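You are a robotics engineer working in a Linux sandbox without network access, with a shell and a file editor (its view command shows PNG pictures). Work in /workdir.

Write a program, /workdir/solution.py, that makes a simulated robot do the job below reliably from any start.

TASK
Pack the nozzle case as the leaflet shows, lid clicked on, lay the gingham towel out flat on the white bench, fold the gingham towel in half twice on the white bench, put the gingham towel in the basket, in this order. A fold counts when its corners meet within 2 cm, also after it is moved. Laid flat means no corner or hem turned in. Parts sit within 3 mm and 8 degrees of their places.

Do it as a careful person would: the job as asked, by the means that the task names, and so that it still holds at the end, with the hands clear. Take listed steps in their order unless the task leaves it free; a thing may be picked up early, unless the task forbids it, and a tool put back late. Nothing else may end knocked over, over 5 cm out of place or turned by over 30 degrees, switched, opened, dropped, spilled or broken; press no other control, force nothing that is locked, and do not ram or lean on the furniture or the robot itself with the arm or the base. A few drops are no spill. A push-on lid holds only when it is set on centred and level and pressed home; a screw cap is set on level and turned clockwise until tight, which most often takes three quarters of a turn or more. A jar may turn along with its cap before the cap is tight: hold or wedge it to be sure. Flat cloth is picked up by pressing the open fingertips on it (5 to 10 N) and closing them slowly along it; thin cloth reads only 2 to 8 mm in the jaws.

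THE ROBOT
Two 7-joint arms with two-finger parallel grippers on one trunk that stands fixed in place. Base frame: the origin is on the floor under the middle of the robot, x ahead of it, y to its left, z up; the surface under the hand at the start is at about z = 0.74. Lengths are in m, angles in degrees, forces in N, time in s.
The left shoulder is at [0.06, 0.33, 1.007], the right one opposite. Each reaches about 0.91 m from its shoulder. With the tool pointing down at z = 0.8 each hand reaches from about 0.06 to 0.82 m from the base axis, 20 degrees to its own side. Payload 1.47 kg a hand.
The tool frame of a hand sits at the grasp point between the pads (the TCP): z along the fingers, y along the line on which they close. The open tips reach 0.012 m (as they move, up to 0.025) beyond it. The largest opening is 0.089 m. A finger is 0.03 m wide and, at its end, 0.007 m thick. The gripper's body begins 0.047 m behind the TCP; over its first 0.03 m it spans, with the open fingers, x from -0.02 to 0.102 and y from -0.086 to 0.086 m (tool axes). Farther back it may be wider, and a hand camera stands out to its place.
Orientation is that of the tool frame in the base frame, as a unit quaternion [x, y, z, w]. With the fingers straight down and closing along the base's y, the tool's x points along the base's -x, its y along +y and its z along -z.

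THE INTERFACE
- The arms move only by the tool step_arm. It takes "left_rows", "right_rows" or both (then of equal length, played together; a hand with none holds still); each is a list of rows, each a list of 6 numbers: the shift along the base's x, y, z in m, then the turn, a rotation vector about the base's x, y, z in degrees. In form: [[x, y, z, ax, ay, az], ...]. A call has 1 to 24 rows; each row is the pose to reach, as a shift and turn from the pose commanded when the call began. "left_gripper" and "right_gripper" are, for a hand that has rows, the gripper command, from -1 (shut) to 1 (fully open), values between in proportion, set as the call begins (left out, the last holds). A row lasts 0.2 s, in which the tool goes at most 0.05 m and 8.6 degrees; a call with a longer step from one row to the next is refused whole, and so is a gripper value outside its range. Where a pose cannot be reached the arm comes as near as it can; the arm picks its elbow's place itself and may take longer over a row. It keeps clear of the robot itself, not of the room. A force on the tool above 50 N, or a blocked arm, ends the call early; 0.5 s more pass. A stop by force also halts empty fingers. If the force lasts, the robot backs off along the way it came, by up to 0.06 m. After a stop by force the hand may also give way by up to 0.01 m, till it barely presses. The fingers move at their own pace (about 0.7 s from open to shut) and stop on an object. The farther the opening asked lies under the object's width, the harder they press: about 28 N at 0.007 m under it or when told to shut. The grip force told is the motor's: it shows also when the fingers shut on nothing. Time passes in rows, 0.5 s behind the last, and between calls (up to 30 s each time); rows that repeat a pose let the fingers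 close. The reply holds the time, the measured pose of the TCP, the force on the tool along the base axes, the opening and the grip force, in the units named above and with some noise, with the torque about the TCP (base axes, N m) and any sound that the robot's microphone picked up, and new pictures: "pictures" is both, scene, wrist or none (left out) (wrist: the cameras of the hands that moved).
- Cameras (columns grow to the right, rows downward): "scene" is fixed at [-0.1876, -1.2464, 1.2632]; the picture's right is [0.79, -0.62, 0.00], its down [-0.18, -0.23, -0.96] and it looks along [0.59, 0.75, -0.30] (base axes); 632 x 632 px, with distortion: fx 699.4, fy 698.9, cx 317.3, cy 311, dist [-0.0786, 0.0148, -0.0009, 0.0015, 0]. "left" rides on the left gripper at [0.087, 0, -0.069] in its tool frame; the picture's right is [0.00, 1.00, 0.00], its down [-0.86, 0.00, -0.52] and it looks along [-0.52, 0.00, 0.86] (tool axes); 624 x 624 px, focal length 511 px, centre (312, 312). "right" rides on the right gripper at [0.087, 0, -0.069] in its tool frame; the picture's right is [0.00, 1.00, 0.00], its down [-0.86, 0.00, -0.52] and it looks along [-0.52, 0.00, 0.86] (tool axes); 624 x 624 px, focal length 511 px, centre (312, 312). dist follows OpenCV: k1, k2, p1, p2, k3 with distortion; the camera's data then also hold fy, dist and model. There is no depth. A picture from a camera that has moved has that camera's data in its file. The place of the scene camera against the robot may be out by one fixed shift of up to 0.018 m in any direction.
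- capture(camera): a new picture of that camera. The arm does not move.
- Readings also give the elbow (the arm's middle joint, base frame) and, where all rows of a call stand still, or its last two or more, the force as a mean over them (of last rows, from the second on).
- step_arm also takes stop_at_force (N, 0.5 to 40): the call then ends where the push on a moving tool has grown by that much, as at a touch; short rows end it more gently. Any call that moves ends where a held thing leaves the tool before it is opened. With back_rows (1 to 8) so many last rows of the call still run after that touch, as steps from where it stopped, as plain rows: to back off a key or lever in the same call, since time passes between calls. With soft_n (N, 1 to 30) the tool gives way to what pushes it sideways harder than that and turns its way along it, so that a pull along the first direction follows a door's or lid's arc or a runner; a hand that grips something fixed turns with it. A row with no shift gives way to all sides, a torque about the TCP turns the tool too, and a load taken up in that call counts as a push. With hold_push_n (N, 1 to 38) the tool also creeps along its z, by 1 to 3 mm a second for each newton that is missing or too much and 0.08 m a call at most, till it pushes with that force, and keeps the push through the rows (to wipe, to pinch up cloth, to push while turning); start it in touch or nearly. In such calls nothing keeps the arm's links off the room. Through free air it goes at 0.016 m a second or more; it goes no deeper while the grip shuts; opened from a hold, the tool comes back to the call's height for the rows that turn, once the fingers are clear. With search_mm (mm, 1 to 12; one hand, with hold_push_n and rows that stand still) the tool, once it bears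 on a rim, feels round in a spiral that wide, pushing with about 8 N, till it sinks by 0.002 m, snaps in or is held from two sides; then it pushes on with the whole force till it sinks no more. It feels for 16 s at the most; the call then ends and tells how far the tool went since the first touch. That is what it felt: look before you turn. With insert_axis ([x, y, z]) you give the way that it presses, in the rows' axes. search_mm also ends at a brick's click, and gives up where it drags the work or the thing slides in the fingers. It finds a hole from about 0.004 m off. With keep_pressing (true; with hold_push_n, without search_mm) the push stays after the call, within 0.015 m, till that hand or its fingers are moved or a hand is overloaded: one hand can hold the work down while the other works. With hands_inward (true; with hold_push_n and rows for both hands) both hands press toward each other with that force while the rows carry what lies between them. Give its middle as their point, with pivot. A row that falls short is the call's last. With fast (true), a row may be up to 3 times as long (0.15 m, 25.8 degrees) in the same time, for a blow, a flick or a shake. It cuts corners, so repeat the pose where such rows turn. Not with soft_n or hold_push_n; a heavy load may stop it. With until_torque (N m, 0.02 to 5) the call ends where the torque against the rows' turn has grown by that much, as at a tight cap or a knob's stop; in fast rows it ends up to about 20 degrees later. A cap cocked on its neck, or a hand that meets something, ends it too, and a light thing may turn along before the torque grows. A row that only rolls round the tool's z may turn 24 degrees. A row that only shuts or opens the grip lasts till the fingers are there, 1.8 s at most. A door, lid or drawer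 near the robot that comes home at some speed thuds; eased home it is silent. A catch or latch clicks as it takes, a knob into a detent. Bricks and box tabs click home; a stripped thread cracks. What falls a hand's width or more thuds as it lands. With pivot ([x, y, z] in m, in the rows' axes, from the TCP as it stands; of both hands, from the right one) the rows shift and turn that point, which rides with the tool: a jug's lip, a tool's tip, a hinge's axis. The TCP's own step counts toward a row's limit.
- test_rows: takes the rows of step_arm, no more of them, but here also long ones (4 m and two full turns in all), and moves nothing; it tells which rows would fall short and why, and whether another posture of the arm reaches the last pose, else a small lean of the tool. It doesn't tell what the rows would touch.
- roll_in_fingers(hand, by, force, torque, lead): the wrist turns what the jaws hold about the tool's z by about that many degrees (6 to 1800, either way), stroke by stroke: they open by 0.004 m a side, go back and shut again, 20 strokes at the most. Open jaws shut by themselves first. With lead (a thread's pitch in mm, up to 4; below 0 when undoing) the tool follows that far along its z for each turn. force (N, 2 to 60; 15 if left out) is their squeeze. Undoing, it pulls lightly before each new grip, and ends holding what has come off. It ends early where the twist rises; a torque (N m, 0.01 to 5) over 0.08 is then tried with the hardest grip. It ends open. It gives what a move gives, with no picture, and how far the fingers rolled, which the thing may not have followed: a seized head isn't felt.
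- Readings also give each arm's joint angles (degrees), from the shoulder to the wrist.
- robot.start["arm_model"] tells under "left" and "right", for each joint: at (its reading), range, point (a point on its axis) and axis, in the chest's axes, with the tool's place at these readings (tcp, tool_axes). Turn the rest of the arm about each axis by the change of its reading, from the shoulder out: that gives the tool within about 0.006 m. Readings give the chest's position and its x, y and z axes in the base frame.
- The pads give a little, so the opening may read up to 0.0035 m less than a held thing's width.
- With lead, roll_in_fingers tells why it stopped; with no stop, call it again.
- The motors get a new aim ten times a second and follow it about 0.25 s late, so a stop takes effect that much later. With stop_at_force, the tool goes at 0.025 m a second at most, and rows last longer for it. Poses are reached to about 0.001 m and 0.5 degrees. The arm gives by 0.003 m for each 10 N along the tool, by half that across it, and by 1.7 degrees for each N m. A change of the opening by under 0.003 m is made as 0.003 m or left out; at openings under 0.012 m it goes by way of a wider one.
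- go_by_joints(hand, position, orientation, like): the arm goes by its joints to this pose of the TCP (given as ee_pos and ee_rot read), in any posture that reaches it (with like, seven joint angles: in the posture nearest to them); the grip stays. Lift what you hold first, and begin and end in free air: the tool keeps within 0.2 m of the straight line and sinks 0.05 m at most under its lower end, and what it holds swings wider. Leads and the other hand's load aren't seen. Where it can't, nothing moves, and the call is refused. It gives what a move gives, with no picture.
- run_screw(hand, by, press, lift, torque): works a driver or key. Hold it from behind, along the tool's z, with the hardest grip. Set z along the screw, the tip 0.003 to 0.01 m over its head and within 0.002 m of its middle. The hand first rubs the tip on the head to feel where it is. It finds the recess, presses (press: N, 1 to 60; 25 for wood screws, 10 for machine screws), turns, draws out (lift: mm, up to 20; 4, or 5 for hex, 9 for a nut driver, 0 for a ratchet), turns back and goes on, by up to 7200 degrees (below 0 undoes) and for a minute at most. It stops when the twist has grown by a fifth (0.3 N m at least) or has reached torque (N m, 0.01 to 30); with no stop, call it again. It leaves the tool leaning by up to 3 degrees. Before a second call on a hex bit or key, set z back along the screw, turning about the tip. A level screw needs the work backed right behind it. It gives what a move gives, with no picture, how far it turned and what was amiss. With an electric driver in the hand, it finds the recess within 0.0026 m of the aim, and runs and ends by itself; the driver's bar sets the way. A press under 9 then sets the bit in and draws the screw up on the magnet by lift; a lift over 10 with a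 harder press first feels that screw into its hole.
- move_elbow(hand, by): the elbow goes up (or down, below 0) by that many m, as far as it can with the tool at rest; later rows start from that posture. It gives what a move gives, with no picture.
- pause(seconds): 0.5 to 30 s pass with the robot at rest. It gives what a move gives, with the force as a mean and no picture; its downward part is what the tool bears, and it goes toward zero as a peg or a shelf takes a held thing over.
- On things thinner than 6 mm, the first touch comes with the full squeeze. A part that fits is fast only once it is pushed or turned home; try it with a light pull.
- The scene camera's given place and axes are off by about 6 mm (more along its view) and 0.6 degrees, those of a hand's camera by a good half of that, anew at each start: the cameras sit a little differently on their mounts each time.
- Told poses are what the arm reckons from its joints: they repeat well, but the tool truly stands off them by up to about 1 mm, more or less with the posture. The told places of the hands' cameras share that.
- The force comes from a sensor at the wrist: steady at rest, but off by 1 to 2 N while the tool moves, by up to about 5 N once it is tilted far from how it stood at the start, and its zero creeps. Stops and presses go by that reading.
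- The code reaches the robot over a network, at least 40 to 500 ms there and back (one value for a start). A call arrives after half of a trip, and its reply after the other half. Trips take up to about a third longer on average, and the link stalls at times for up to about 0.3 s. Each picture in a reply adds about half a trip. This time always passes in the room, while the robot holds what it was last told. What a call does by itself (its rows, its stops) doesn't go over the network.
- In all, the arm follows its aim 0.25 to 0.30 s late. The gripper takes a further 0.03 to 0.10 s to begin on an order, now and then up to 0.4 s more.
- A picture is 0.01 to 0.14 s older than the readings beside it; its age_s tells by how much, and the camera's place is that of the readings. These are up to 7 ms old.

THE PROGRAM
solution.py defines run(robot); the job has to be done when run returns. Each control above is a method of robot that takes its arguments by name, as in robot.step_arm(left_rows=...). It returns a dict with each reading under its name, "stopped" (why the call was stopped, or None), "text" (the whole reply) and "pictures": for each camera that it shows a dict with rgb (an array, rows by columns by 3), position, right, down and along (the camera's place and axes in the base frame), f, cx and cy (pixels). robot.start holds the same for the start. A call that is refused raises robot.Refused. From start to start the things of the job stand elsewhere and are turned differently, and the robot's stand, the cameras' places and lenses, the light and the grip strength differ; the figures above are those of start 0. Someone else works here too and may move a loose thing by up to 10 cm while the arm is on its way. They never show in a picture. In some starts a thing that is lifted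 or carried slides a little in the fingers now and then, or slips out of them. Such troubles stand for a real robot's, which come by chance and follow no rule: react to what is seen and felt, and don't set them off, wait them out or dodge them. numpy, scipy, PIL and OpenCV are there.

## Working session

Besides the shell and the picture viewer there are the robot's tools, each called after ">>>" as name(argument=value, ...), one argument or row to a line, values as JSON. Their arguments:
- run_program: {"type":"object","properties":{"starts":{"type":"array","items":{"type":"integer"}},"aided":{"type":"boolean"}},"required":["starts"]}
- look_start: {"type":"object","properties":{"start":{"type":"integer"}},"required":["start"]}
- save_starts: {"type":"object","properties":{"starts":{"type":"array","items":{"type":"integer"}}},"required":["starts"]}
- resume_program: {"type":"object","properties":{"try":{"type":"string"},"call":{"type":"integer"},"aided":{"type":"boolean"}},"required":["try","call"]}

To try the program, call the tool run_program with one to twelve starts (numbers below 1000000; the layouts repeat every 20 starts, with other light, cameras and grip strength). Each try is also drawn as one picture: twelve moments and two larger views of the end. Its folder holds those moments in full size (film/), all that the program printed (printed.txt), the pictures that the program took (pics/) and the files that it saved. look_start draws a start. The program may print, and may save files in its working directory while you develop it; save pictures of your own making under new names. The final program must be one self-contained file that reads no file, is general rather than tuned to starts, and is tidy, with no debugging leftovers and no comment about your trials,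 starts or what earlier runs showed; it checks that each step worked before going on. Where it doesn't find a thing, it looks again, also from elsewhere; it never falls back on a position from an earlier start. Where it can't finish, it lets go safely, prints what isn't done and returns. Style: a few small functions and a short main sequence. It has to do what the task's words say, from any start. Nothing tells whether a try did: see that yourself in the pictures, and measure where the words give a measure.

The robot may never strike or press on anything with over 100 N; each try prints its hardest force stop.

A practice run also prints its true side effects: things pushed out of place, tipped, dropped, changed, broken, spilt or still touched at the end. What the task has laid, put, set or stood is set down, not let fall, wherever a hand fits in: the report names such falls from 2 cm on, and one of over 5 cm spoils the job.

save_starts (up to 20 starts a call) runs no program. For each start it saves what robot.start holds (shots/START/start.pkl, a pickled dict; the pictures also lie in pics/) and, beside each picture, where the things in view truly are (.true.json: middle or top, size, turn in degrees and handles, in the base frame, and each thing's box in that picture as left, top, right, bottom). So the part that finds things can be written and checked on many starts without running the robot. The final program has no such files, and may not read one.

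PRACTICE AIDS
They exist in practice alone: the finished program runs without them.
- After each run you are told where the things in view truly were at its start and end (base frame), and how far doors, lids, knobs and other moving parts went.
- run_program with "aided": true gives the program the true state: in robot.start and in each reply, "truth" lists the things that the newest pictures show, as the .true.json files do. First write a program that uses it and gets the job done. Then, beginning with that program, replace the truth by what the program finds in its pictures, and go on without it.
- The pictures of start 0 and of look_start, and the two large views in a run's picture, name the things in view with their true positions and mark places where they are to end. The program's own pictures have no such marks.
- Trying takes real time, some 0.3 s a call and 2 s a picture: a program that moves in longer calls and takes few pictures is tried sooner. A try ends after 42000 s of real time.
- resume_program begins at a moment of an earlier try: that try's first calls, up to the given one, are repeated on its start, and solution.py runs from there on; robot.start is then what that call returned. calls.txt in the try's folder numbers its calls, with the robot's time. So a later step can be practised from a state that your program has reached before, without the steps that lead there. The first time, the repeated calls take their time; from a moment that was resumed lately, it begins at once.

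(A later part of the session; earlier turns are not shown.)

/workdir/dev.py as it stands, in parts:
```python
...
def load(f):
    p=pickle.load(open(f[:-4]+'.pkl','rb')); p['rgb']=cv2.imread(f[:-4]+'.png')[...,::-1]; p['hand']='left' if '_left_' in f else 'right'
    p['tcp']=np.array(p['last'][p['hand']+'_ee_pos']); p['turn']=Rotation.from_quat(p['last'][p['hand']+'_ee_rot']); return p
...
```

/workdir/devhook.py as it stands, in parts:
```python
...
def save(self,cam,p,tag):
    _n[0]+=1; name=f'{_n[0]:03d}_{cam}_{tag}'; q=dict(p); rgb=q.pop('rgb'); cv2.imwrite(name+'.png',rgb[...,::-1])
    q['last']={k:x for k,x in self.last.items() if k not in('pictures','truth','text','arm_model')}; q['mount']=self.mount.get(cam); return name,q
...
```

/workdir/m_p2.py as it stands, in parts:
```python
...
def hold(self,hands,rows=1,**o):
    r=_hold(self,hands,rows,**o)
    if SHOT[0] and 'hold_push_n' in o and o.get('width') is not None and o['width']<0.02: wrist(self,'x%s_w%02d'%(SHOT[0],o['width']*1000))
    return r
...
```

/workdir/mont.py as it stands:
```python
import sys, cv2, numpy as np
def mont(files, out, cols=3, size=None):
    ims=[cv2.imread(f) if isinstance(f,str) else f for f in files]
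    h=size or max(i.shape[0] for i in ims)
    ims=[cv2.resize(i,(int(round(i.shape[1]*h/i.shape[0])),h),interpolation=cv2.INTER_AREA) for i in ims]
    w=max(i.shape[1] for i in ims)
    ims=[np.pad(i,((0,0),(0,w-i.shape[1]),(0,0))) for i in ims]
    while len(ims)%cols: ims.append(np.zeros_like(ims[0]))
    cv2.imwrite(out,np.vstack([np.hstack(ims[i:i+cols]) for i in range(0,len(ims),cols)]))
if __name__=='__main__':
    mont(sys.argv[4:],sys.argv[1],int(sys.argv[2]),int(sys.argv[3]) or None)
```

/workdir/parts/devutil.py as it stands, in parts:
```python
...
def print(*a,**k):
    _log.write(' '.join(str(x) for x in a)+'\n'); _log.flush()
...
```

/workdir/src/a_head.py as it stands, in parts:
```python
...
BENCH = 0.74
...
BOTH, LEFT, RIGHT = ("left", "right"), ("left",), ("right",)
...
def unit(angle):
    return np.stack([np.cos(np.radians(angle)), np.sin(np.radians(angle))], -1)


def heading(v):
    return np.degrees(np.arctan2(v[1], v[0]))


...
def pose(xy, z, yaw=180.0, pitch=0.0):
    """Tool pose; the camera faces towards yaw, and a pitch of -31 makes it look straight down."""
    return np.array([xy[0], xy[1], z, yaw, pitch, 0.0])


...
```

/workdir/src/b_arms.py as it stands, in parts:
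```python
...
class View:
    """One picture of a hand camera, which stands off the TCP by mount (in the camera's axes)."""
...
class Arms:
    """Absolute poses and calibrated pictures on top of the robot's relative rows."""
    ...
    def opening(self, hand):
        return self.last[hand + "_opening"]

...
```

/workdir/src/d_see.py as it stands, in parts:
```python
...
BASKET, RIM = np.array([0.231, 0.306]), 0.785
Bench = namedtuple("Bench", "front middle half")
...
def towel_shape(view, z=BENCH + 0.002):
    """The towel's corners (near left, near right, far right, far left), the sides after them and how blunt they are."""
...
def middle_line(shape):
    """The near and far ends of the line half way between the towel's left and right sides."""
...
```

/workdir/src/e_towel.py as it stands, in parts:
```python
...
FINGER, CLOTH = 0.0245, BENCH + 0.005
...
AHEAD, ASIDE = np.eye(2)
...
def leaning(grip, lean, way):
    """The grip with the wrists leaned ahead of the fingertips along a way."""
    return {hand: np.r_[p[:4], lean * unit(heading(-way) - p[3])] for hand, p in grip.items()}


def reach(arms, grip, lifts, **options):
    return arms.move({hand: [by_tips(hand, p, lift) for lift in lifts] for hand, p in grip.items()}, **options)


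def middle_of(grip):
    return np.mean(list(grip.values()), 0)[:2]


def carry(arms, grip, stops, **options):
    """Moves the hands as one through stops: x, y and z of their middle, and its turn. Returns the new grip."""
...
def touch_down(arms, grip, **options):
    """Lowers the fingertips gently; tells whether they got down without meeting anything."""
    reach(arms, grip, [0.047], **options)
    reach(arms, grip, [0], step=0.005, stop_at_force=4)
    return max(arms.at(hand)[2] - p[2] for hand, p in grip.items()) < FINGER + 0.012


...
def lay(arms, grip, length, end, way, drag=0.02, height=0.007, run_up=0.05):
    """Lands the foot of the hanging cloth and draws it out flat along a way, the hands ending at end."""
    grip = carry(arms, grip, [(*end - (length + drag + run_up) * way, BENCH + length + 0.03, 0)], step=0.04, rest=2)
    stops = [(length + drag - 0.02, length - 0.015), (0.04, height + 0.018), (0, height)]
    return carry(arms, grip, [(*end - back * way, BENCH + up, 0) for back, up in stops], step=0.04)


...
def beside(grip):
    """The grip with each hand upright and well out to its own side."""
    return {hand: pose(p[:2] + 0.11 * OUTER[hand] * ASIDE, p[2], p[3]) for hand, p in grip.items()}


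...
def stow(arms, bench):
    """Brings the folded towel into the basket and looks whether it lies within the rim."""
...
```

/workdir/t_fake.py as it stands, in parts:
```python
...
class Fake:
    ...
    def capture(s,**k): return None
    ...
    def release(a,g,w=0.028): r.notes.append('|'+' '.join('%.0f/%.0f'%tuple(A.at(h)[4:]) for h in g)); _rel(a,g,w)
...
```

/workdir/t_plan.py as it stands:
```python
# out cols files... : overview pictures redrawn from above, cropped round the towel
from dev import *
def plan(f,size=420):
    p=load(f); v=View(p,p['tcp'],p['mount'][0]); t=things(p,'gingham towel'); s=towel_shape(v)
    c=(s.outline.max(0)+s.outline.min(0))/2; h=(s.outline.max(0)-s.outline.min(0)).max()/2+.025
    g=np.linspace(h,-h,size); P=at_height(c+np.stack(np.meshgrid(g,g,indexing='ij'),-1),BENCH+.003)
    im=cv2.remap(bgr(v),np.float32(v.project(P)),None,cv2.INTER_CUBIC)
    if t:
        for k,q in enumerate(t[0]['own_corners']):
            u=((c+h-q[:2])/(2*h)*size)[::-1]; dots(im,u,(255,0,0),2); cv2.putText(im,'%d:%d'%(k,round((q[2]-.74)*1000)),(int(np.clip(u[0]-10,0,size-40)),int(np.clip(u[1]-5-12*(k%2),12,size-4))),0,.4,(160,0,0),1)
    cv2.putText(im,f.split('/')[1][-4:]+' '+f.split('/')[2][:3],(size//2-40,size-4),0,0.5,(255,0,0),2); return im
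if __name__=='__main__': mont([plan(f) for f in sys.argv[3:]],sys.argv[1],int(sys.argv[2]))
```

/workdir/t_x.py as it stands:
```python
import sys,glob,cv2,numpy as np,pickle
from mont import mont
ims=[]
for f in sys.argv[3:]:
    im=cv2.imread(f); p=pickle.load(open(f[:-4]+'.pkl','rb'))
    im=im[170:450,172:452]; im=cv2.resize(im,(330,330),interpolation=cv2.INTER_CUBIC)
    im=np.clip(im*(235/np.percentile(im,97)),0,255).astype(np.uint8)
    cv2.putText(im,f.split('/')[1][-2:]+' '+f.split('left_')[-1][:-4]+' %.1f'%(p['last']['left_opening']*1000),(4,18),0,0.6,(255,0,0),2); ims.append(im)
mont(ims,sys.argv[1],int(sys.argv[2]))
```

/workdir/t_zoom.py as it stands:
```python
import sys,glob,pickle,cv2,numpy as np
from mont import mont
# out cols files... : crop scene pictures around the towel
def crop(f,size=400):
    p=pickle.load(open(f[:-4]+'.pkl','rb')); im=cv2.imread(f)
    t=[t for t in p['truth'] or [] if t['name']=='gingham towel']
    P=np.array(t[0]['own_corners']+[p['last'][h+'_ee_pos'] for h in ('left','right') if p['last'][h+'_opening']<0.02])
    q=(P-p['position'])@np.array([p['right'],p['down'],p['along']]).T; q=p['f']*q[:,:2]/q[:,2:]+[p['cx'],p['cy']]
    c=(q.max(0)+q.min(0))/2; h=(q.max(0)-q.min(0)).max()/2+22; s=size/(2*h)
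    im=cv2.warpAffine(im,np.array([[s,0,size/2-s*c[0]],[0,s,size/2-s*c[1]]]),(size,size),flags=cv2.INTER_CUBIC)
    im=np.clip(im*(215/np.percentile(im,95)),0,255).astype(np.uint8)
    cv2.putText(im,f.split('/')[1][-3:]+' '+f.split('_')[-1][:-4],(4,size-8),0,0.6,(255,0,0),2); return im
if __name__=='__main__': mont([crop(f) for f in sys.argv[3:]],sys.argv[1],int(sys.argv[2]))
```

View /workdir/v/x1.png

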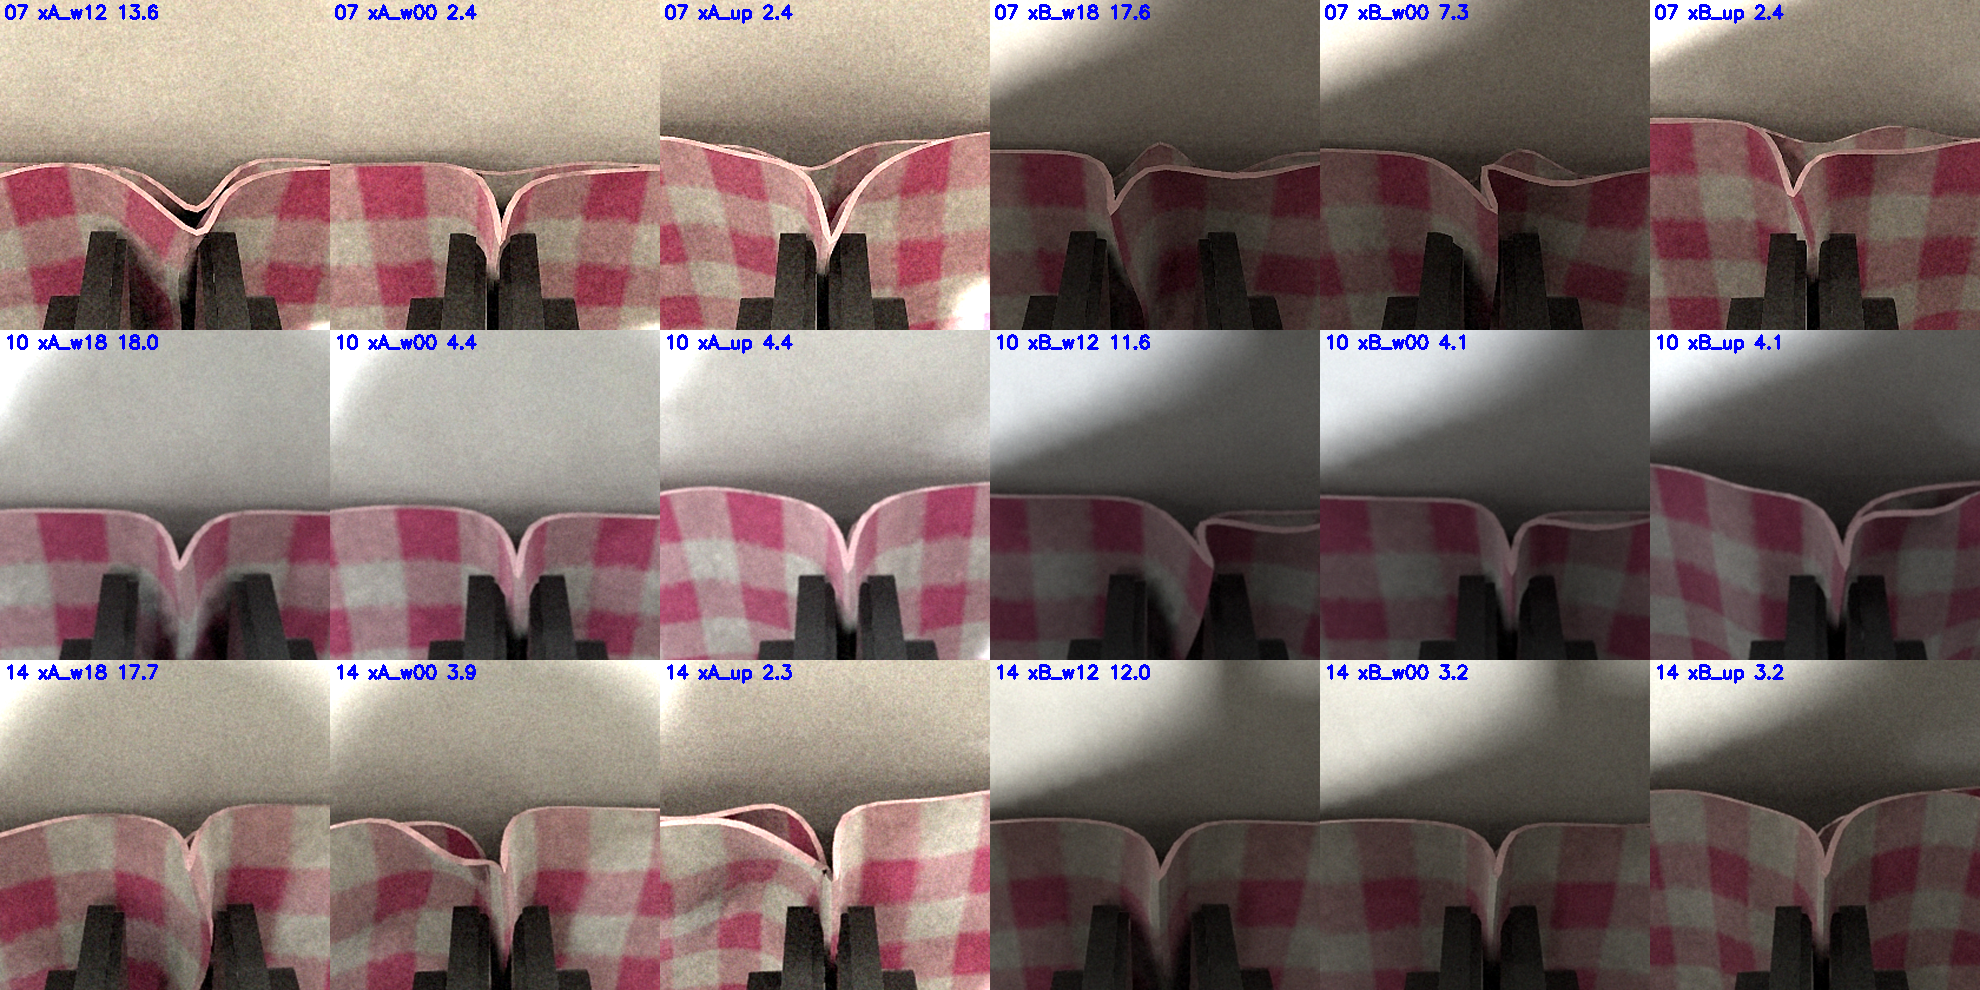

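```bash
cd /workdir && sed -i 's/im=im\[170:450,172:452\]; im=cv2.resize(im,(330,330)/im=im[250:430,212:412]; im=cv2.resize(im,(200,180)/; s/(4,18),0,0.6/(2,14),0,0.45/' t_x.py && python3 t_x.py v/x2.png 11 $(ls runs/026_start*/*_xA_w1*.png) $(ls runs/026_start*/*_xA_up.png) $(ls runs/026_start*/*_xB_w1*.png) $(ls runs/026_start*/*_xB_up.png) $(for d in runs/026_start*; do ls $d/*_xR_w1*.png 2>/dev/null | head -1; done) $(for d in runs/026_start*; do ls $d/*_xR_w00.png 2>/dev/null | head -1; done)
```

```text
(no output)
```

View /workdir/v/x2.png

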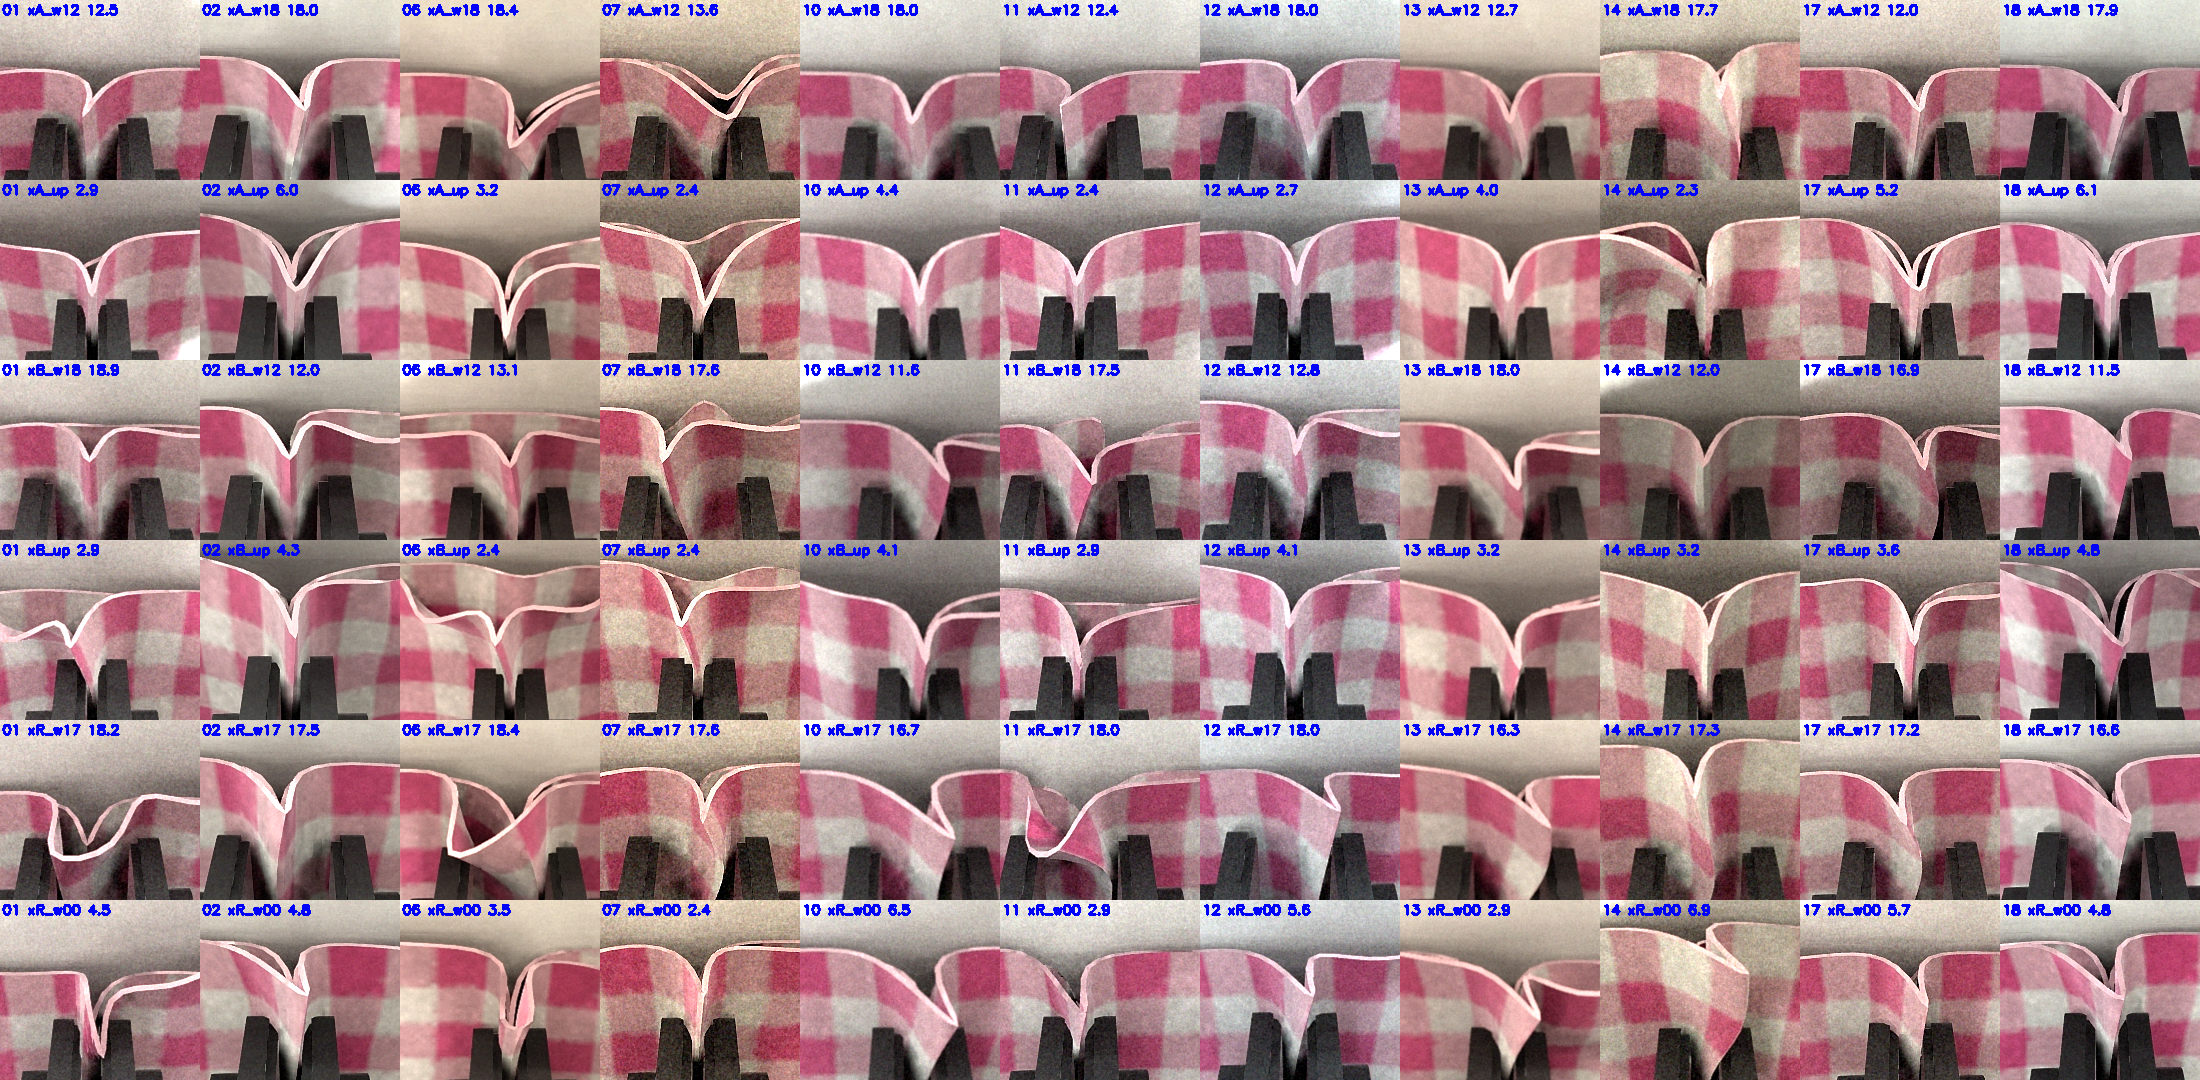

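```bash
cd /workdir && grep -n "STEP fold_once" -A32 runs/026_start1116/log.txt | cut -c1-260 | grep -v "TRUE\|SCENE" | head -36; echo; grep -n "STEP fold_once" -A22 runs/026_start1106/log.txt | cut -c1-240 | grep -v "SCENE" | head -22
```

```text
184:STEP fold_once 281.1
185-    287.7 r[0.6689, -0.1498, 0.8992]y360 F[-0.3, 0.0, -0.3] o40.4 e[0.25, -0.22, 1.2] l[0.4067, 0.0711, 0.8989]y180 F[-0.6, 0.4, 0.8] o40.0 e[0.1, 0.31, 1.3] w0.040  
186-    289.8 r[0.6693, -0.0395, 0.8499]y360 F[-0.2, -0.6, -0.1] o40.4 e[0.27, -0.18, 1.15] l[0.4077, -0.0383, 0.8499]y180 F[-0.5, 0.8, 0.8] o40.0 e[0.11, 0.2, 1.27] w0.040  
187-  > weave_shift (  [ 0.6691 -0.0398]) = [-0.001  0.002]
188-  > weave_shift (  [ 0.4071 -0.0389]) = [0.    0.003]
189-    292.6 r[0.6685, -0.0376, 0.8168]y360 F[-0.1, -0.2, 0.0] o40.4 e[0.27, -0.17, 1.14] l[0.4073, -0.0349, 0.8169]y180 F[-0.6, 0.5, 0.4] o40.0 e[0.12, 0.19, 1.26]   
190-    295.4 r[0.6685, -0.0376, 0.77]y360 F[-0.4, -0.2, -0.1] o40.4 e[0.28, -0.17, 1.13] l[0.4072, -0.037, 0.7693]y180 F[-0.7, 0.5, 0.8] o40.0 e[0.12, 0.16, 1.24]  {'stop_at_force': 4} 
191-  > touch_down ( {r:[  0.6681  -0.0378   0.745  359.787    0.       0.    ] l:[  0.4071  -0.0359   0.745  179.787    0.       0.    ]}) = True
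192-    296.6 r[0.6699, -0.0367, 0.7657]y359 F[-1.3, -1.1, 7.2] o40.8 e[0.28, -0.17, 1.12] l[0.4073, -0.0377, 0.7653]y180 F[-1.6, 1.2, 8.1] o40.0 e[0.12, 0.16, 1.24]  {'hold_push_n': 8} 
193-    298.0 r[0.6701, -0.0361, 0.7667]y360 F[-0.1, -0.1, 7.9] o28.4 e[0.28, -0.17, 1.12] l[0.4085, -0.037, 0.766]y180 F[-0.5, 1.7, 8.6] o28.0 e[0.12, 0.16, 1.24] w0.028 {'hold_push_n': 8} 
194-    300.0 r[0.6705, -0.0364, 0.7669]y360 F[0.2, -0.3, 7.9] o15.2 e[0.28, -0.17, 1.12] l[0.4082, -0.0375, 0.7665]y180 F[-1.2, 2.1, 8.6] o16.4 e[0.12, 0.16, 1.24] w0.016 {'hold_push_n': 8} 
195-    301.7 r[0.6701, -0.0362, 0.7664]y360 F[-0.1, 0.0, 7.7] o2.4 e[0.28, -0.17, 1.12] l[0.4082, -0.0371, 0.7658]y180 F[-1.3, 2.3, 8.9] o2.4 e[0.12, 0.16, 1.24] w0.000 {'hold_push_n': 8} 
198-    303.9 r[0.6658, -0.0398, 0.7814]y360 F[-0.4, -0.4, 0.1] o2.4 e[0.28, -0.17, 1.13] l[0.406, -0.0367, 0.7858]y179 F[-0.4, 0.8, 0.4] o2.4 e[0.12, 0.16, 1.25]   
199-    305.3 r[0.6662, -0.0387, 0.8823]y360 F[-0.7, -0.4, 0.0] o2.4 e[0.26, -0.18, 1.17] l[0.4057, -0.0363, 0.872]y180 F[-0.3, 0.6, 0.6] o2.4 e[0.1, 0.21, 1.28]   
200-MISS fold_once a pose was out of reach
201-SETBACK fold_once Setback('a pose was out of reach')
202-STEP put_down 305.3
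203-    307.0 l[0.4051, -0.0544, 0.8844]y180 F[-0.5, 0.8, 0.9] o2.4 e[0.1, 0.2, 1.27] r[0.6644, -0.0683, 0.9011]y360 F[-0.8, -0.4, 0.0] o2.4 e[0.25, -0.19, 1.19]   
204-MISS lay a pose was out of reach
205-SETBACK put_down Setback('a pose was out of reach')
206-    309.1 l[0.4055, -0.0539, 0.8843]y180 F[-0.5, 0.7, 1.0] o40.4 e[0.1, 0.2, 1.27] r[0.6648, -0.0698, 0.9023]y360 F[-0.3, -0.4, 0.3] o39.6 e[0.25, -0.19, 1.19] w0.040  
207-    310.2 l[0.4055, -0.0539, 0.8842]y180 F[-0.1, 0.6, 1.0] o40.4 e[0.1, 0.2, 1.27] r[0.664, -0.0699, 0.902]y360 F[-0.3, -0.1, -0.2] o39.6 e[0.26, -0.19, 1.18]   
208-    318.1 l[0.4187, -0.037, 1.1957]y180 F[-1.4, 0.0, 1.4] o88.8 e[0.09, 0.32, 1.3] r[0.4681, -0.4962, 0.9203]y180 F[-0.3, -0.3, -0.1] o88.8 e[0.13, -0.28, 1.29] w0.089  
209-LOOK 013_left_overview t= 320.0 real=5934 mountq 0.86
211-    323.1 l[0.5462, 0.1131, 0.9514]y180 F[-0.4, 0.8, 1.2] o88.8 e[0.14, 0.22, 1.27]   
212-STATE fold1missmiss [277, 310, 236, 311] [8, 6, 3, 9] 0.552
213-STEP flatten 323.1
214-    326.0 l[0.4192, -0.0354, 1.1945]y180 F[-1.2, 0.2, 1.3] o88.8 e[0.09, 0.33, 1.3] r[0.4676, -0.4964, 0.9202]y180 F[-0.4, -0.3, 0.0] o88.8 e[0.13, -0.28, 1.29] w0.089  
215-LOOK 014_left_overview t= 328.7 real=5989 mountq 0.86
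216-    331.2 l[0.5472, 0.1135, 0.9499]y180 F[-0.9, 0.2, 0.6] o88.8 e[0.14, 0.22, 1.27]   

122:STEP fold_once 199.7
123-    206.8 r[0.5743, 0.0555, 0.8995]y359 F[-0.1, 0.7, -0.1] o40.0 e[0.25, -0.21, 1.21] l[0.312, 0.281, 0.8994]y179 F[0.1, 0.5, 0.0] o39.7 e[-0.09, 0.34, 1.26] w0.040  
124-    209.1 r[0.5729, 0.1647, 0.8509]y359 F[-0.1, 0.0, 0.4] o40.0 e[0.26, -0.15, 1.13] l[0.3111, 0.1709, 0.8494]y179 F[0.1, 0.5, -0.3] o39.7 e[-0.02, 0.33, 1.29] w0.040  
125-  > weave_shift (  [0.5738 0.166 ]) = [-0.002  0.002]
126-  > weave_shift (  [0.3116 0.1712]) = [0.001 0.002]
127-    212.6 r[0.5698, 0.1671, 0.815]y359 F[-0.2, -0.1, -0.7] o40.0 e[0.27, -0.15, 1.12] l[0.3122, 0.1738, 0.8163]y179 F[0.2, 0.4, 0.1] o39.7 e[0.01, 0.32, 1.3]   
128-    215.5 r[0.5717, 0.1677, 0.7705]y359 F[0.1, -0.1, 0.2] o40.0 e[0.28, -0.14, 1.09] l[0.3129, 0.1727, 0.7694]y179 F[0.2, 0.3, -0.1] o39.7 e[0.07, 0.31, 1.3]  {'stop_at_force': 4} 
129-  > touch_down ( {r:[  0.5718   0.168    0.745  358.869    0.       0.    ] l:[  0.3126   0.1732   0.745  178.869    0.       0.    ]}) = True
130-    216.9 r[0.5727, 0.1683, 0.7663]y359 F[-0.7, -0.3, 5.3] o40.0 e[0.28, -0.14, 1.09] l[0.3141, 0.172, 0.7655]y179 F[-2.5, 0.9, 13.0] o40.3 e[0.08, 0.31, 1.3]  {'hold_push_n': 8} 
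131-    218.4 r[0.5734, 0.1678, 0.7668]y359 F[-0.6, -1.2, 7.2] o28.5 e[0.28, -0.14, 1.09] l[0.3146, 0.1714, 0.7664]y179 F[0.2, 0.4, 8.7] o28.0 e[0.08, 0.31, 1.3] w0.028 {'hold_push_n': 8} 
132-    219.9 r[0.5737, 0.1679, 0.7669]y359 F[0.3, -1.1, 7.4] o15.7 e[0.28, -0.14, 1.09] l[0.3146, 0.1716, 0.7666]y179 F[0.6, 1.0, 7.5] o14.1 e[0.08, 0.31, 1.3] w0.016 {'hold_push_n': 8} 
133-    221.9 r[0.5738, 0.169, 0.7658]y359 F[-0.2, -1.3, 7.2] o0.0 e[0.28, -0.14, 1.08] l[0.3142, 0.1716, 0.7661]y179 F[-1.5, 3.0, 13.5] o2.4 e[0.08, 0.31, 1.3] w0.000 {'hold_push_n': 8} 
135-     TRUE towel [[0.27, 0.391, 0.741], [0.289, -0.046, 0.741], [0.604, -0.049, 0.741], [0.582, 0.414, 0.743]] top 0.756 open 0.96
136-    223.6 r[0.5681, 0.166, 0.7819]y359 F[-0.4, -0.1, 0.2] o0.0 e[0.27, -0.15, 1.11] l[0.311, 0.1744, 0.786]y179 F[0.4, 0.3, -0.3] o2.4 e[0.05, 0.31, 1.3]   
137-    224.9 r[0.5715, 0.1677, 0.7703]y359 F[0.2, -0.1, 0.0] o0.0 e[0.28, -0.14, 1.09] l[0.3121, 0.1727, 0.7697]y179 F[0.1, 0.6, 0.0] o2.4 e[0.07, 0.31, 1.3]   
138-    226.5 r[0.5724, 0.1685, 0.7659]y359 F[-0.7, -1.0, 6.2] o0.0 e[0.28, -0.14, 1.09] l[0.3143, 0.1719, 0.7663]y179 F[0.1, 1.3, 8.8] o2.4 e[0.08, 0.31, 1.3]  {'hold_push_n': 8} 
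139-    227.8 r[0.5728, 0.1691, 0.7666]y359 F[-0.3, 0.1, 6.7] o14.1 e[0.28, -0.14, 1.08] l[0.3147, 0.171, 0.7665]y179 F[0.7, 0.1, 8.9] o14.4 e[0.08, 0.31, 1.3] w0.014 {'hold_push_n': 8} 
140-    229.0 r[0.5726, 0.169, 0.7662]y359 F[-0.3, 0.9, 6.8] o26.4 e[0.28, -0.14, 1.09] l[0.3143, 0.1712, 0.7663]y179 F[0.1, 0.8, 8.9] o26.4 e[0.08, 0.31, 1.3] w0.026 {'hold_push_n': 8} 
141-    230.3 r[0.5727, 0.1685, 0.7649]y359 F[-0.4, 0.3, 6.6] o38.1 e[0.28, -0.14, 1.08] l[0.314, 0.1718, 0.7657]y179 F[-1.5, 0.4, 7.9] o38.7 e[0.08, 0.31, 1.3] w0.038 {'hold_push_n': 8} 
142-    231.6 r[0.5728, 0.169, 0.7628]y359 F[-0.3, 0.5, 5.7] o50.9 e[0.28, -0.14, 1.08] l[0.3133, 0.1722, 0.7643]y179 F[-1.1, -0.1, 6.5] o49.9 e[0.08, 0.31, 1.3] w0.050 {'hold_push_n': 8} 
143-    232.8 r[0.5729, 0.1684, 0.7608]y359 F[-0.9, -1.0, 6.3] o62.7 e[0.28, -0.14, 1.08] l[0.3132, 0.1726, 0.7623]y179 F[0.6, 0.6, 4.5] o62.1 e[0.08, 0.31, 1.3] w0.062 {'hold_push_n': 8} 
144-    234.3 r[0.5694, 0.1663, 0.8346]y359 F[0.4, 0.1, 1.1] o62.1 e[0.27, -0.15, 1.13] l[0.3113, 0.173, 0.8376]y179 F[0.1, 0.4, -0.1] o62.1 e[-0.01, 0.33, 1.3]   
```

```bash
cd /workdir && grep -n "STEP stow" -A28 runs/026_start1107/log.txt | cut -c1-200 | grep -v "SCENE" | tail -18; ls runs/026_start1107/*.png | tail -16 | xargs -n1 basename | tr '\n' ' '; echo; ls runs/026_start1114/*.png | tail -14 | xargs -n1 basename | tr '\n' ' '; grep "TRUE towel" runs/026_start1114/log.txt | tail -9
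```

```text
391-  > edge_shift ( [0.4451 0.1573] 88.5121) = [-0.0001 -0.0034]
392-    527.2 l[0.4456, 0.1676, 0.8186]y179 F[-0.3, 0.2, 0.5] o45.5 e[0.12, 0.3, 1.3]   
393-    529.8 l[0.4451, 0.1512, 0.7762]y178 F[-0.1, -0.1, 0.5] o45.5 e[0.16, 0.27, 1.28]  {'stop_at_force': 4} 
394-  > touch_down ( {l:[  0.4447   0.143    0.7523 178.5121  -0.      20.    ]}) = True
395-    530.9 l[0.4443, 0.1515, 0.7725]y178 F[0.1, -0.2, 0.7] o29.7 e[0.15, 0.27, 1.28] w0.030  
396-    532.0 l[0.4457, 0.1506, 0.7697]y178 F[0.2, -0.2, 0.8] o14.7 e[0.16, 0.26, 1.28] w0.015  
397-    533.8 l[0.4444, 0.1523, 0.769]y179 F[0.3, -0.8, 2.1] o2.0 e[0.16, 0.26, 1.28] w0.000  
398-    535.1 l[0.4442, 0.1519, 0.769]y179 F[0.1, -0.7, 2.3] o46.0 e[0.16, 0.26, 1.28] w0.046  
399-    536.5 l[0.4446, 0.1599, 0.8518]y179 F[0.0, 0.0, 0.3] o45.5 e[0.11, 0.31, 1.3]   
400-MISS take_crease missed the crease
401-    537.8 l[0.4445, 0.1598, 0.8517]y179 F[0.2, 0.4, 0.3] o39.6 e[0.11, 0.31, 1.3] r[0.3996, -0.3394, 0.92]y180 F[0.6, -0.9, -0.3] o40.0 e[-0.0, -0.34, 1.3] w0.040  
402-    538.7 l[0.4451, 0.1601, 0.8701]y179 F[0.0, -0.1, 0.4] o39.6 e[0.1, 0.31, 1.3] r[0.4, -0.3393, 0.9199]y180 F[0.6, -0.8, -0.5] o40.0 e[-0.0, -0.34, 1.3]   
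403-    540.0 l[0.4453, 0.16, 0.8702]y179 F[0.0, 0.0, 0.2] o88.4 e[0.1, 0.31, 1.3] w0.089  
404-    543.4 l[0.379, 0.51, 1.1564]y180 F[-0.6, 0.1, -0.1] o88.4 e[-0.13, 0.47, 1.19]   
405-LOOK 046_left_look_around t= 545.1 real=9171 mountq 0.91
406-     TRUE towel [[0.555, -0.019, 0.742], [0.564, -0.006, 0.744], [0.566, -0.008, 0.747], [0.571, 0.024, 0.75]] top 0.765 open 0.27
407-  > find_basket () = [ 0.4729  0.5077 -8.5556]
408-    549.4 l[0.3432, 0.1208, 1.1987]y180 F[-0.1, 0.1, 0.0] o88.4 e[-0.13, 0.22, 1.21] r[0.4003, -0.3389, 0.92]y180 F[0.8, -0.7, -0.3] o88.9 e[-0.0, -0.34, 1.3] w0.089  
037_left_overview.png 038_left_look_around.png 039_left_overview.png 040_left_look_around.png 041_left_overview.png 042_left_look_around.png 043_left_overview.png 044_left_look_around.png 045_left_overview.png 046_left_look_around.png 047_left_overview.png 048_left_look_around.png 049_left_overview.png 050_left_look_around.png 051_left_overview.png film.png 
023_left_overview.png 024_left_xR_w17.png 025_left_xR_w00.png 026_scene_pinched2.png 027_scene_hang2.png 028_scene_laid2.png 029_left_overview.png 030_left_look_around.png 031_left_overview.png 032_scene_pinched3.png 033_scene_hang3.png 034_scene_hang3.png 035_left_look_around.png film.png      TRUE towel [[0.678, -0.148, 0.743], [0.677, -0.156, 0.741], [0.684, 0.139, 0.751], [0.677, 0.144, 0.741]] top 0.758 open 0.48
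     TRUE towel [[0.674, -0.144, 0.742], [0.675, -0.146, 0.743], [0.682, 0.132, 0.751], [0.676, 0.137, 0.741]] top 0.764 open 0.44
     TRUE towel [[0.728, -0.146, 0.78], [0.731, -0.148, 0.792], [0.722, -0.096, 0.773], [0.721, -0.115, 0.775]] top 0.92 open 0.07
     TRUE towel [[0.72, -0.021, 0.749], [0.722, -0.015, 0.749], [0.722, -0.009, 0.746], [0.712, -0.019, 0.746]] top 0.767 open 0.25
     TRUE towel [[0.72, -0.022, 0.749], [0.722, -0.015, 0.749], [0.723, -0.009, 0.746], [0.712, -0.019, 0.746]] top 0.763 open 0.26
     TRUE towel [[0.719, -0.021, 0.749], [0.721, -0.015, 0.749], [0.722, -0.009, 0.746], [0.712, -0.019, 0.746]] top 0.763 open 0.26
     TRUE towel [[0.718, 0.133, 0.749], [0.72, 0.139, 0.749], [0.721, 0.145, 0.746], [0.711, 0.135, 0.746]] top 0.779 open 0.24
     TRUE towel [[0.701, 0.41, 0.757], [0.702, 0.471, 0.766], [0.697, 0.41, 0.751], [0.692, 0.408, 0.757]] top 0.777 open 0.25
     TRUE towel [[0.702, 0.41, 0.757], [0.702, 0.472, 0.766], [0.697, 0.41, 0.751], [0.692, 0.408, 0.757]] top 0.777 open 0.25
```

```bash
cd /workdir && python3 t_zoom.py v/z1.png 6 runs/026_start1114/02[678]_scene*.png runs/026_start1114/03[234]_scene*.png && python3 t_plan.py v/z2.png 6 runs/026_start1114/031_left_overview.png runs/026_start1114/035_left_look_around.png runs/026_start1107/039_left_overview.png runs/026_start1107/051_left_overview.png $(ls runs/026_start1101/*look_around.png | tail -1) $(ls runs/026_start1112/*look_around.png | tail -1) && python3 - <<'E'
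import cv2,numpy as np
a=cv2.imread('/workdir/v/z1.png'); b=cv2.imread('/workdir/v/z2.png'); b=cv2.resize(b,(a.shape[1],a.shape[0])); c=np.vstack([a,b]); cv2.imwrite('/workdir/v/z3.png',cv2.resize(c,None,fx=.8,fy=.8,interpolation=cv2.INTER_AREA))
E
```

```text
(no output)
```

View /workdir/v/z3.png

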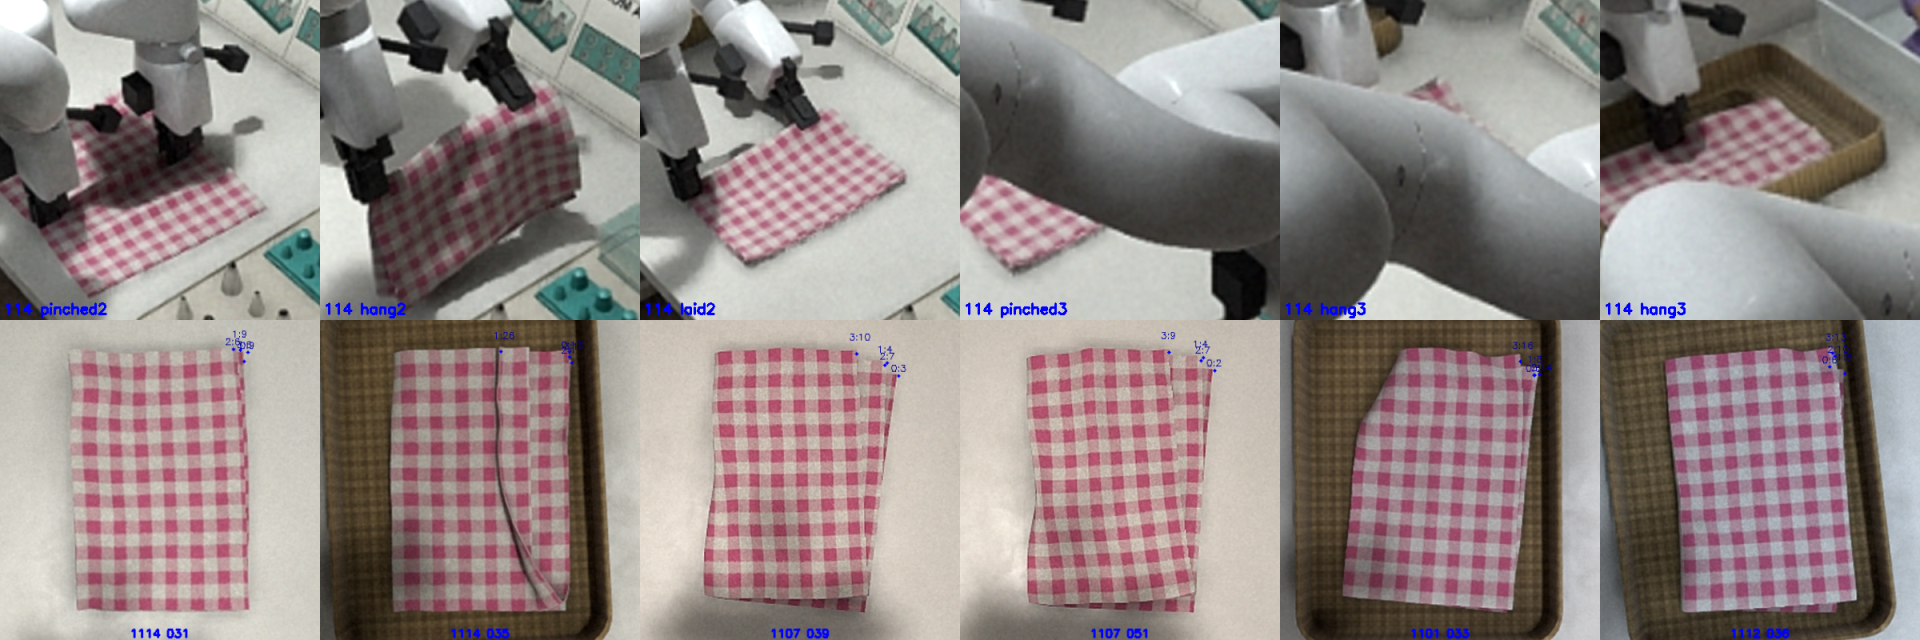

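```bash
cd /workdir && for d in runs/026_start*; do echo $d $(grep -B4 -m1 "STATE fold1 " $d/log.txt | grep -o "t= [0-9.]*\|\[\[.*\]\]"); done; sed -n 1,3p runs/026_start1111/calls.txt | cut -c1-200; cat m_ear.py | head -30
```

```text
runs/026_start1101 t= 227.7 [[0.583, 0.157, 0.742], [0.579, 0.159, 0.741], [0.58, -0.158, 0.746], [0.582, -0.156, 0.749]]
runs/026_start1102 t= 239.1 [[0.582, 0.157, 0.741], [0.577, 0.159, 0.741], [0.581, -0.156, 0.743], [0.581, -0.155, 0.751]]
runs/026_start1106 t= 301.2 [[0.568, 0.224, 0.742], [0.561, 0.229, 0.742], [0.572, -0.087, 0.744], [0.572, -0.088, 0.746]]
runs/026_start1107 t= 238.8 [[0.569, 0.207, 0.742], [0.569, 0.206, 0.741], [0.568, -0.112, 0.744], [0.572, -0.107, 0.746]]
runs/026_start1110 t= 255.6 [[0.584, 0.156, 0.741], [0.579, 0.157, 0.741], [0.576, -0.158, 0.746], [0.581, -0.157, 0.749]]
runs/026_start1111 t= 238.3 [[0.577, 0.155, 0.743], [0.573, 0.157, 0.741], [0.571, -0.16, 0.745], [0.573, -0.158, 0.751]]
runs/026_start1112 t= 264.2 [[0.632, 0.154, 0.742], [0.628, 0.157, 0.741], [0.629, -0.159, 0.744], [0.63, -0.157, 0.747]]
runs/026_start1113 t= 228.5 [[0.517, 0.158, 0.742], [0.515, 0.157, 0.741], [0.513, -0.162, 0.741], [0.517, -0.156, 0.751]]
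runs/026_start1114 t= 260.5 [[0.677, -0.157, 0.741], [0.676, -0.158, 0.743], [0.675, 0.154, 0.754], [0.673, 0.159, 0.741]]
runs/026_start1116
runs/026_start1117 t= 243.9 [[0.583, 0.163, 0.742], [0.58, 0.162, 0.741], [0.58, -0.151, 0.741], [0.581, -0.152, 0.748]]
runs/026_start1118 t= 270.3 [[0.524, 0.191, 0.749], [0.52, 0.189, 0.747], [0.517, -0.123, 0.745], [0.52, -0.121, 0.751]]
1 5.7 s step_arm
2 7.7 s step_arm
3 13.2 s step_arm
def corners(arms,tag):
    scene(arms,tag); r=arms.robot.capture(camera='left')
    T=[t for t in (r.get('truth') or []) if t['name']=='gingham towel']
    cv2.imwrite('e_%s.png'%tag,r['pictures']['left']['rgb'][...,::-1])
    C=np.array(T[0]['own_corners']); print(tag,np.round((C-[0,0,.74])*1000).astype(int).tolist(),T[0]['top_z']); return C
def run(robot):
    arms=Arms(robot); arms.yaw={'left':180,'right':180}
    C=corners(arms,'0')
    for close in (0.006,0.010,0.016,0.026):
        W=0.044
        grip={h:pose(C[i,:2]-(W/2+0.004)*unit(45*OUTER[h]),CLOTH,180-45*OUTER[h]) for h,i in (('left',3),('right',2))}
        reach(arms,grip,[0.08],width=W); touch_down(arms,grip)
        arms.hold(BOTH,rows=3,hold_push_n=6); corners(arms,'p%d'%(close*1000))
        arms.hold(BOTH,rows=3,hold_push_n=6,width=W-close); corners(arms,'c%d'%(close*1000))
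        arms.hold(BOTH,rows=3,hold_push_n=6,width=W)
        reach(arms,grip,[0.06]); C=corners(arms,'up%d'%(close*1000))
```

```bash
cd /workdir && grep -n "STATE fold1 " -B2 -A5 runs/026_start1111/log.txt | cut -c1-150 | head -12; awk '$2>236 && $2<252' runs/026_start1111/calls.txt; ls runs/026_start1111/*overview.pkl | head -12 | tr '\n' ' '
cat > m_r2.py <<'E'
import json
def truth(arms,tag):
    r=arms.robot.capture(camera='scene'); name,q=save(arms,'scene',r['pictures']['scene'],tag); q['truth']=r.get('truth'); pickle.dump(q,open(name+'.pkl','wb'))
    T=[t for t in r.get('truth') or [] if t['name']=='gingham towel']
    return np.array(T[0]['own_corners'])*1000 if T else np.zeros((4,3))
def wrist(arms,tag):
    r=arms.robot.capture(camera='left'); name,q=save(arms,'left',r['pictures']['left'],tag); pickle.dump(q,open(name+'.pkl','wb'))
def spreadmm(C): return '%.0f/%.0f'%tuple(max(np.linalg.norm((a-b)[:k]) for a in C for b in C) for k in (2,3))
def run(robot):
    Q=json.load(open('/workdir/queue.json')); v=Q.pop(0); json.dump(Q,open('/workdir/queue.json','w')); print(v)
    arms=Arms(robot); arms.yaw={'left':180,'right':180}
    p=pickle.load(open(v['view'],'rb')); p['rgb']=cv2.imread(v['view'][:-4]+'.png')[...,::-1]
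    view=View(p,np.array(p['last']['left_ee_pos']),p['mount'][0]); shape=towel_shape(view); arms.mount['left']=(p['mount'][0],1)
    bench=Bench(*v['bench']); arms.elbow_limit=bench.middle+bench.half+BASKET[0]-.06
    C=truth(arms,'start'); near,far=middle_line(shape); fix=C[:,:2].mean(0)/1000-far; fix[0]=0; near,far=near+fix,far+fix; turn=heading(far-near)
    grip={'left':pose(far-v.get('fi',.03)*unit(turn)+[0,v['off'][0]/1000],CLOTH,180+turn),'right':pose(near+v.get('ni',.018)*unit(turn)+[0,v['off'][1]/1000],CLOTH,180+turn)}
    reach(arms,grip,[0.08],width=v['stages'][0][0]/1000); touch_down(arms,grip)
    for k,st in enumerate(v['stages']):
        if k:
            if v.get('up'): reach(arms,grip,[v['up']/1000],step=.02); reach(arms,grip,[0.003],step=.02,width=.016)
            reach(arms,grip,[0.003],width=st[0]/1000,rest=1)
        arms.hold(grip,rows=3,hold_push_n=v.get('push',8))
        for w in st[1:]:
            arms.hold(grip,rows=1+(w==0),hold_push_n=v.get('push',8),width=w/1000)
            if w in st[-3:] and (k or w==st[-1]): wrist(arms,'x%d_w%02d'%(k,w))
    P=truth(arms,'pinched'); o=[arms.opening(h)*1000 for h in BOTH]
    reach(arms,grip,[0.02],step=.02); wrist(arms,'xup'); o+=[arms.opening(h)*1000 for h in BOTH]
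    print('drawn',((C-P)[:,1]*np.sign(C[:,1]-far[1]*1000)).round().tolist(),'open',np.round(o,1).tolist())
    length=v.get('length',.122)
    grip=carry(arms, grip, [(*middle_of(grip), BENCH + length + 0.035, -turn)], step=0.035)
    for hand, lean, rise in (("left", v.get('ll',60), 0.005), ("right", v.get('rl',15), -0.005)):
        grip.update(leaning({hand: grip[hand] + [0, 0, rise, 0, 0, 0]}, lean, ASIDE))
    grip = lay(arms, grip, length, np.array([bench.front + 0.19, bench.middle + 0.02]), ASIDE, drag=0.05, height=0.013)
    print('laid',spreadmm(truth(arms,'laid')))
    release(arms, grip, 0.02); wrist(arms,'xend')
    if v.get('stow'):
        reach(arms, beside(grip), [0.12]); E=truth(arms,'end'); print('bench',spreadmm(E),(E-E.mean(0)).round().tolist()); stow(arms,bench)
    E=truth(arms,'end'); print('end',spreadmm(E),(E-E.mean(0)).round().tolist())
E
grep "free_bench" runs/026_start1111/log.txt | tail -1; grep -B3 -m1 "STATE fold1 " runs/026_start1111/log.txt | grep LOOK
```

```text
146-     TRUE towel [[0.577, 0.155, 0.743], [0.573, 0.157, 0.741], [0.571, -0.16, 0.745], [0.573, -0.158, 0.751]] top 0.751 open 0.5
147-    240.8 l[0.4537, 0.2217, 0.9497]y180 F[-0.2, 0.0, 0.6] o88.8 e[0.06, 0.35, 1.3]   
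148:STATE fold1 [311, 239, 317, 240] [1, 6, 4, 2] 0.514
149-TEST A 5 0.037 8
150-    243.9 l[0.5536, 0.1918, 0.9]y180 F[-0.3, -0.3, 0.0] o36.7 e[0.16, 0.28, 1.28] r[0.364, -0.0292, 0.8993]y180 F[0.0, -0.3, 0.0] o36.7 e[0.09, -0
151-    245.3 l[0.5555, 0.0827, 0.85]y181 F[-0.4, -0.4, -0.1] o36.7 e[0.19, 0.23, 1.25] r[0.3626, 0.0828, 0.8497]y180 F[0.1, 0.3, 0.3] o36.7 e[0.14, -
152-  > weave_shift (  [0.5551 0.0827]) = [-0.005 -0.003]
153-  > weave_shift (  [0.3635 0.082 ]) = [-0.006 -0.002]
118 237.4 s step_arm
119 238.3 s step_arm
120 240.8 s step_arm
121 243.9 s step_arm
122 245.3 s step_arm
123 247.0 s step_arm
124 248.3 s step_arm
125 251.0 s step_arm
runs/026_start1111/001_left_overview.pkl runs/026_start1111/002_left_overview.pkl runs/026_start1111/003_left_overview.pkl runs/026_start1111/004_left_overview.pkl runs/026_start1111/005_left_overview.pkl runs/026_start1111/006_left_overview.pkl runs/026_start1111/007_left_overview.pkl runs/026_start1111/008_left_overview.pkl runs/026_start1111/012_left_overview.pkl runs/026_start1111/017_left_overview.pkl runs/026_start1111/022_left_overview.pkl runs/026_start1111/027_left_overview.pkl   > free_bench () = (0.2527 0.0710 0.2480)
LOOK 012_left_overview t= 238.3 real=4289 mountq 0.83
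```

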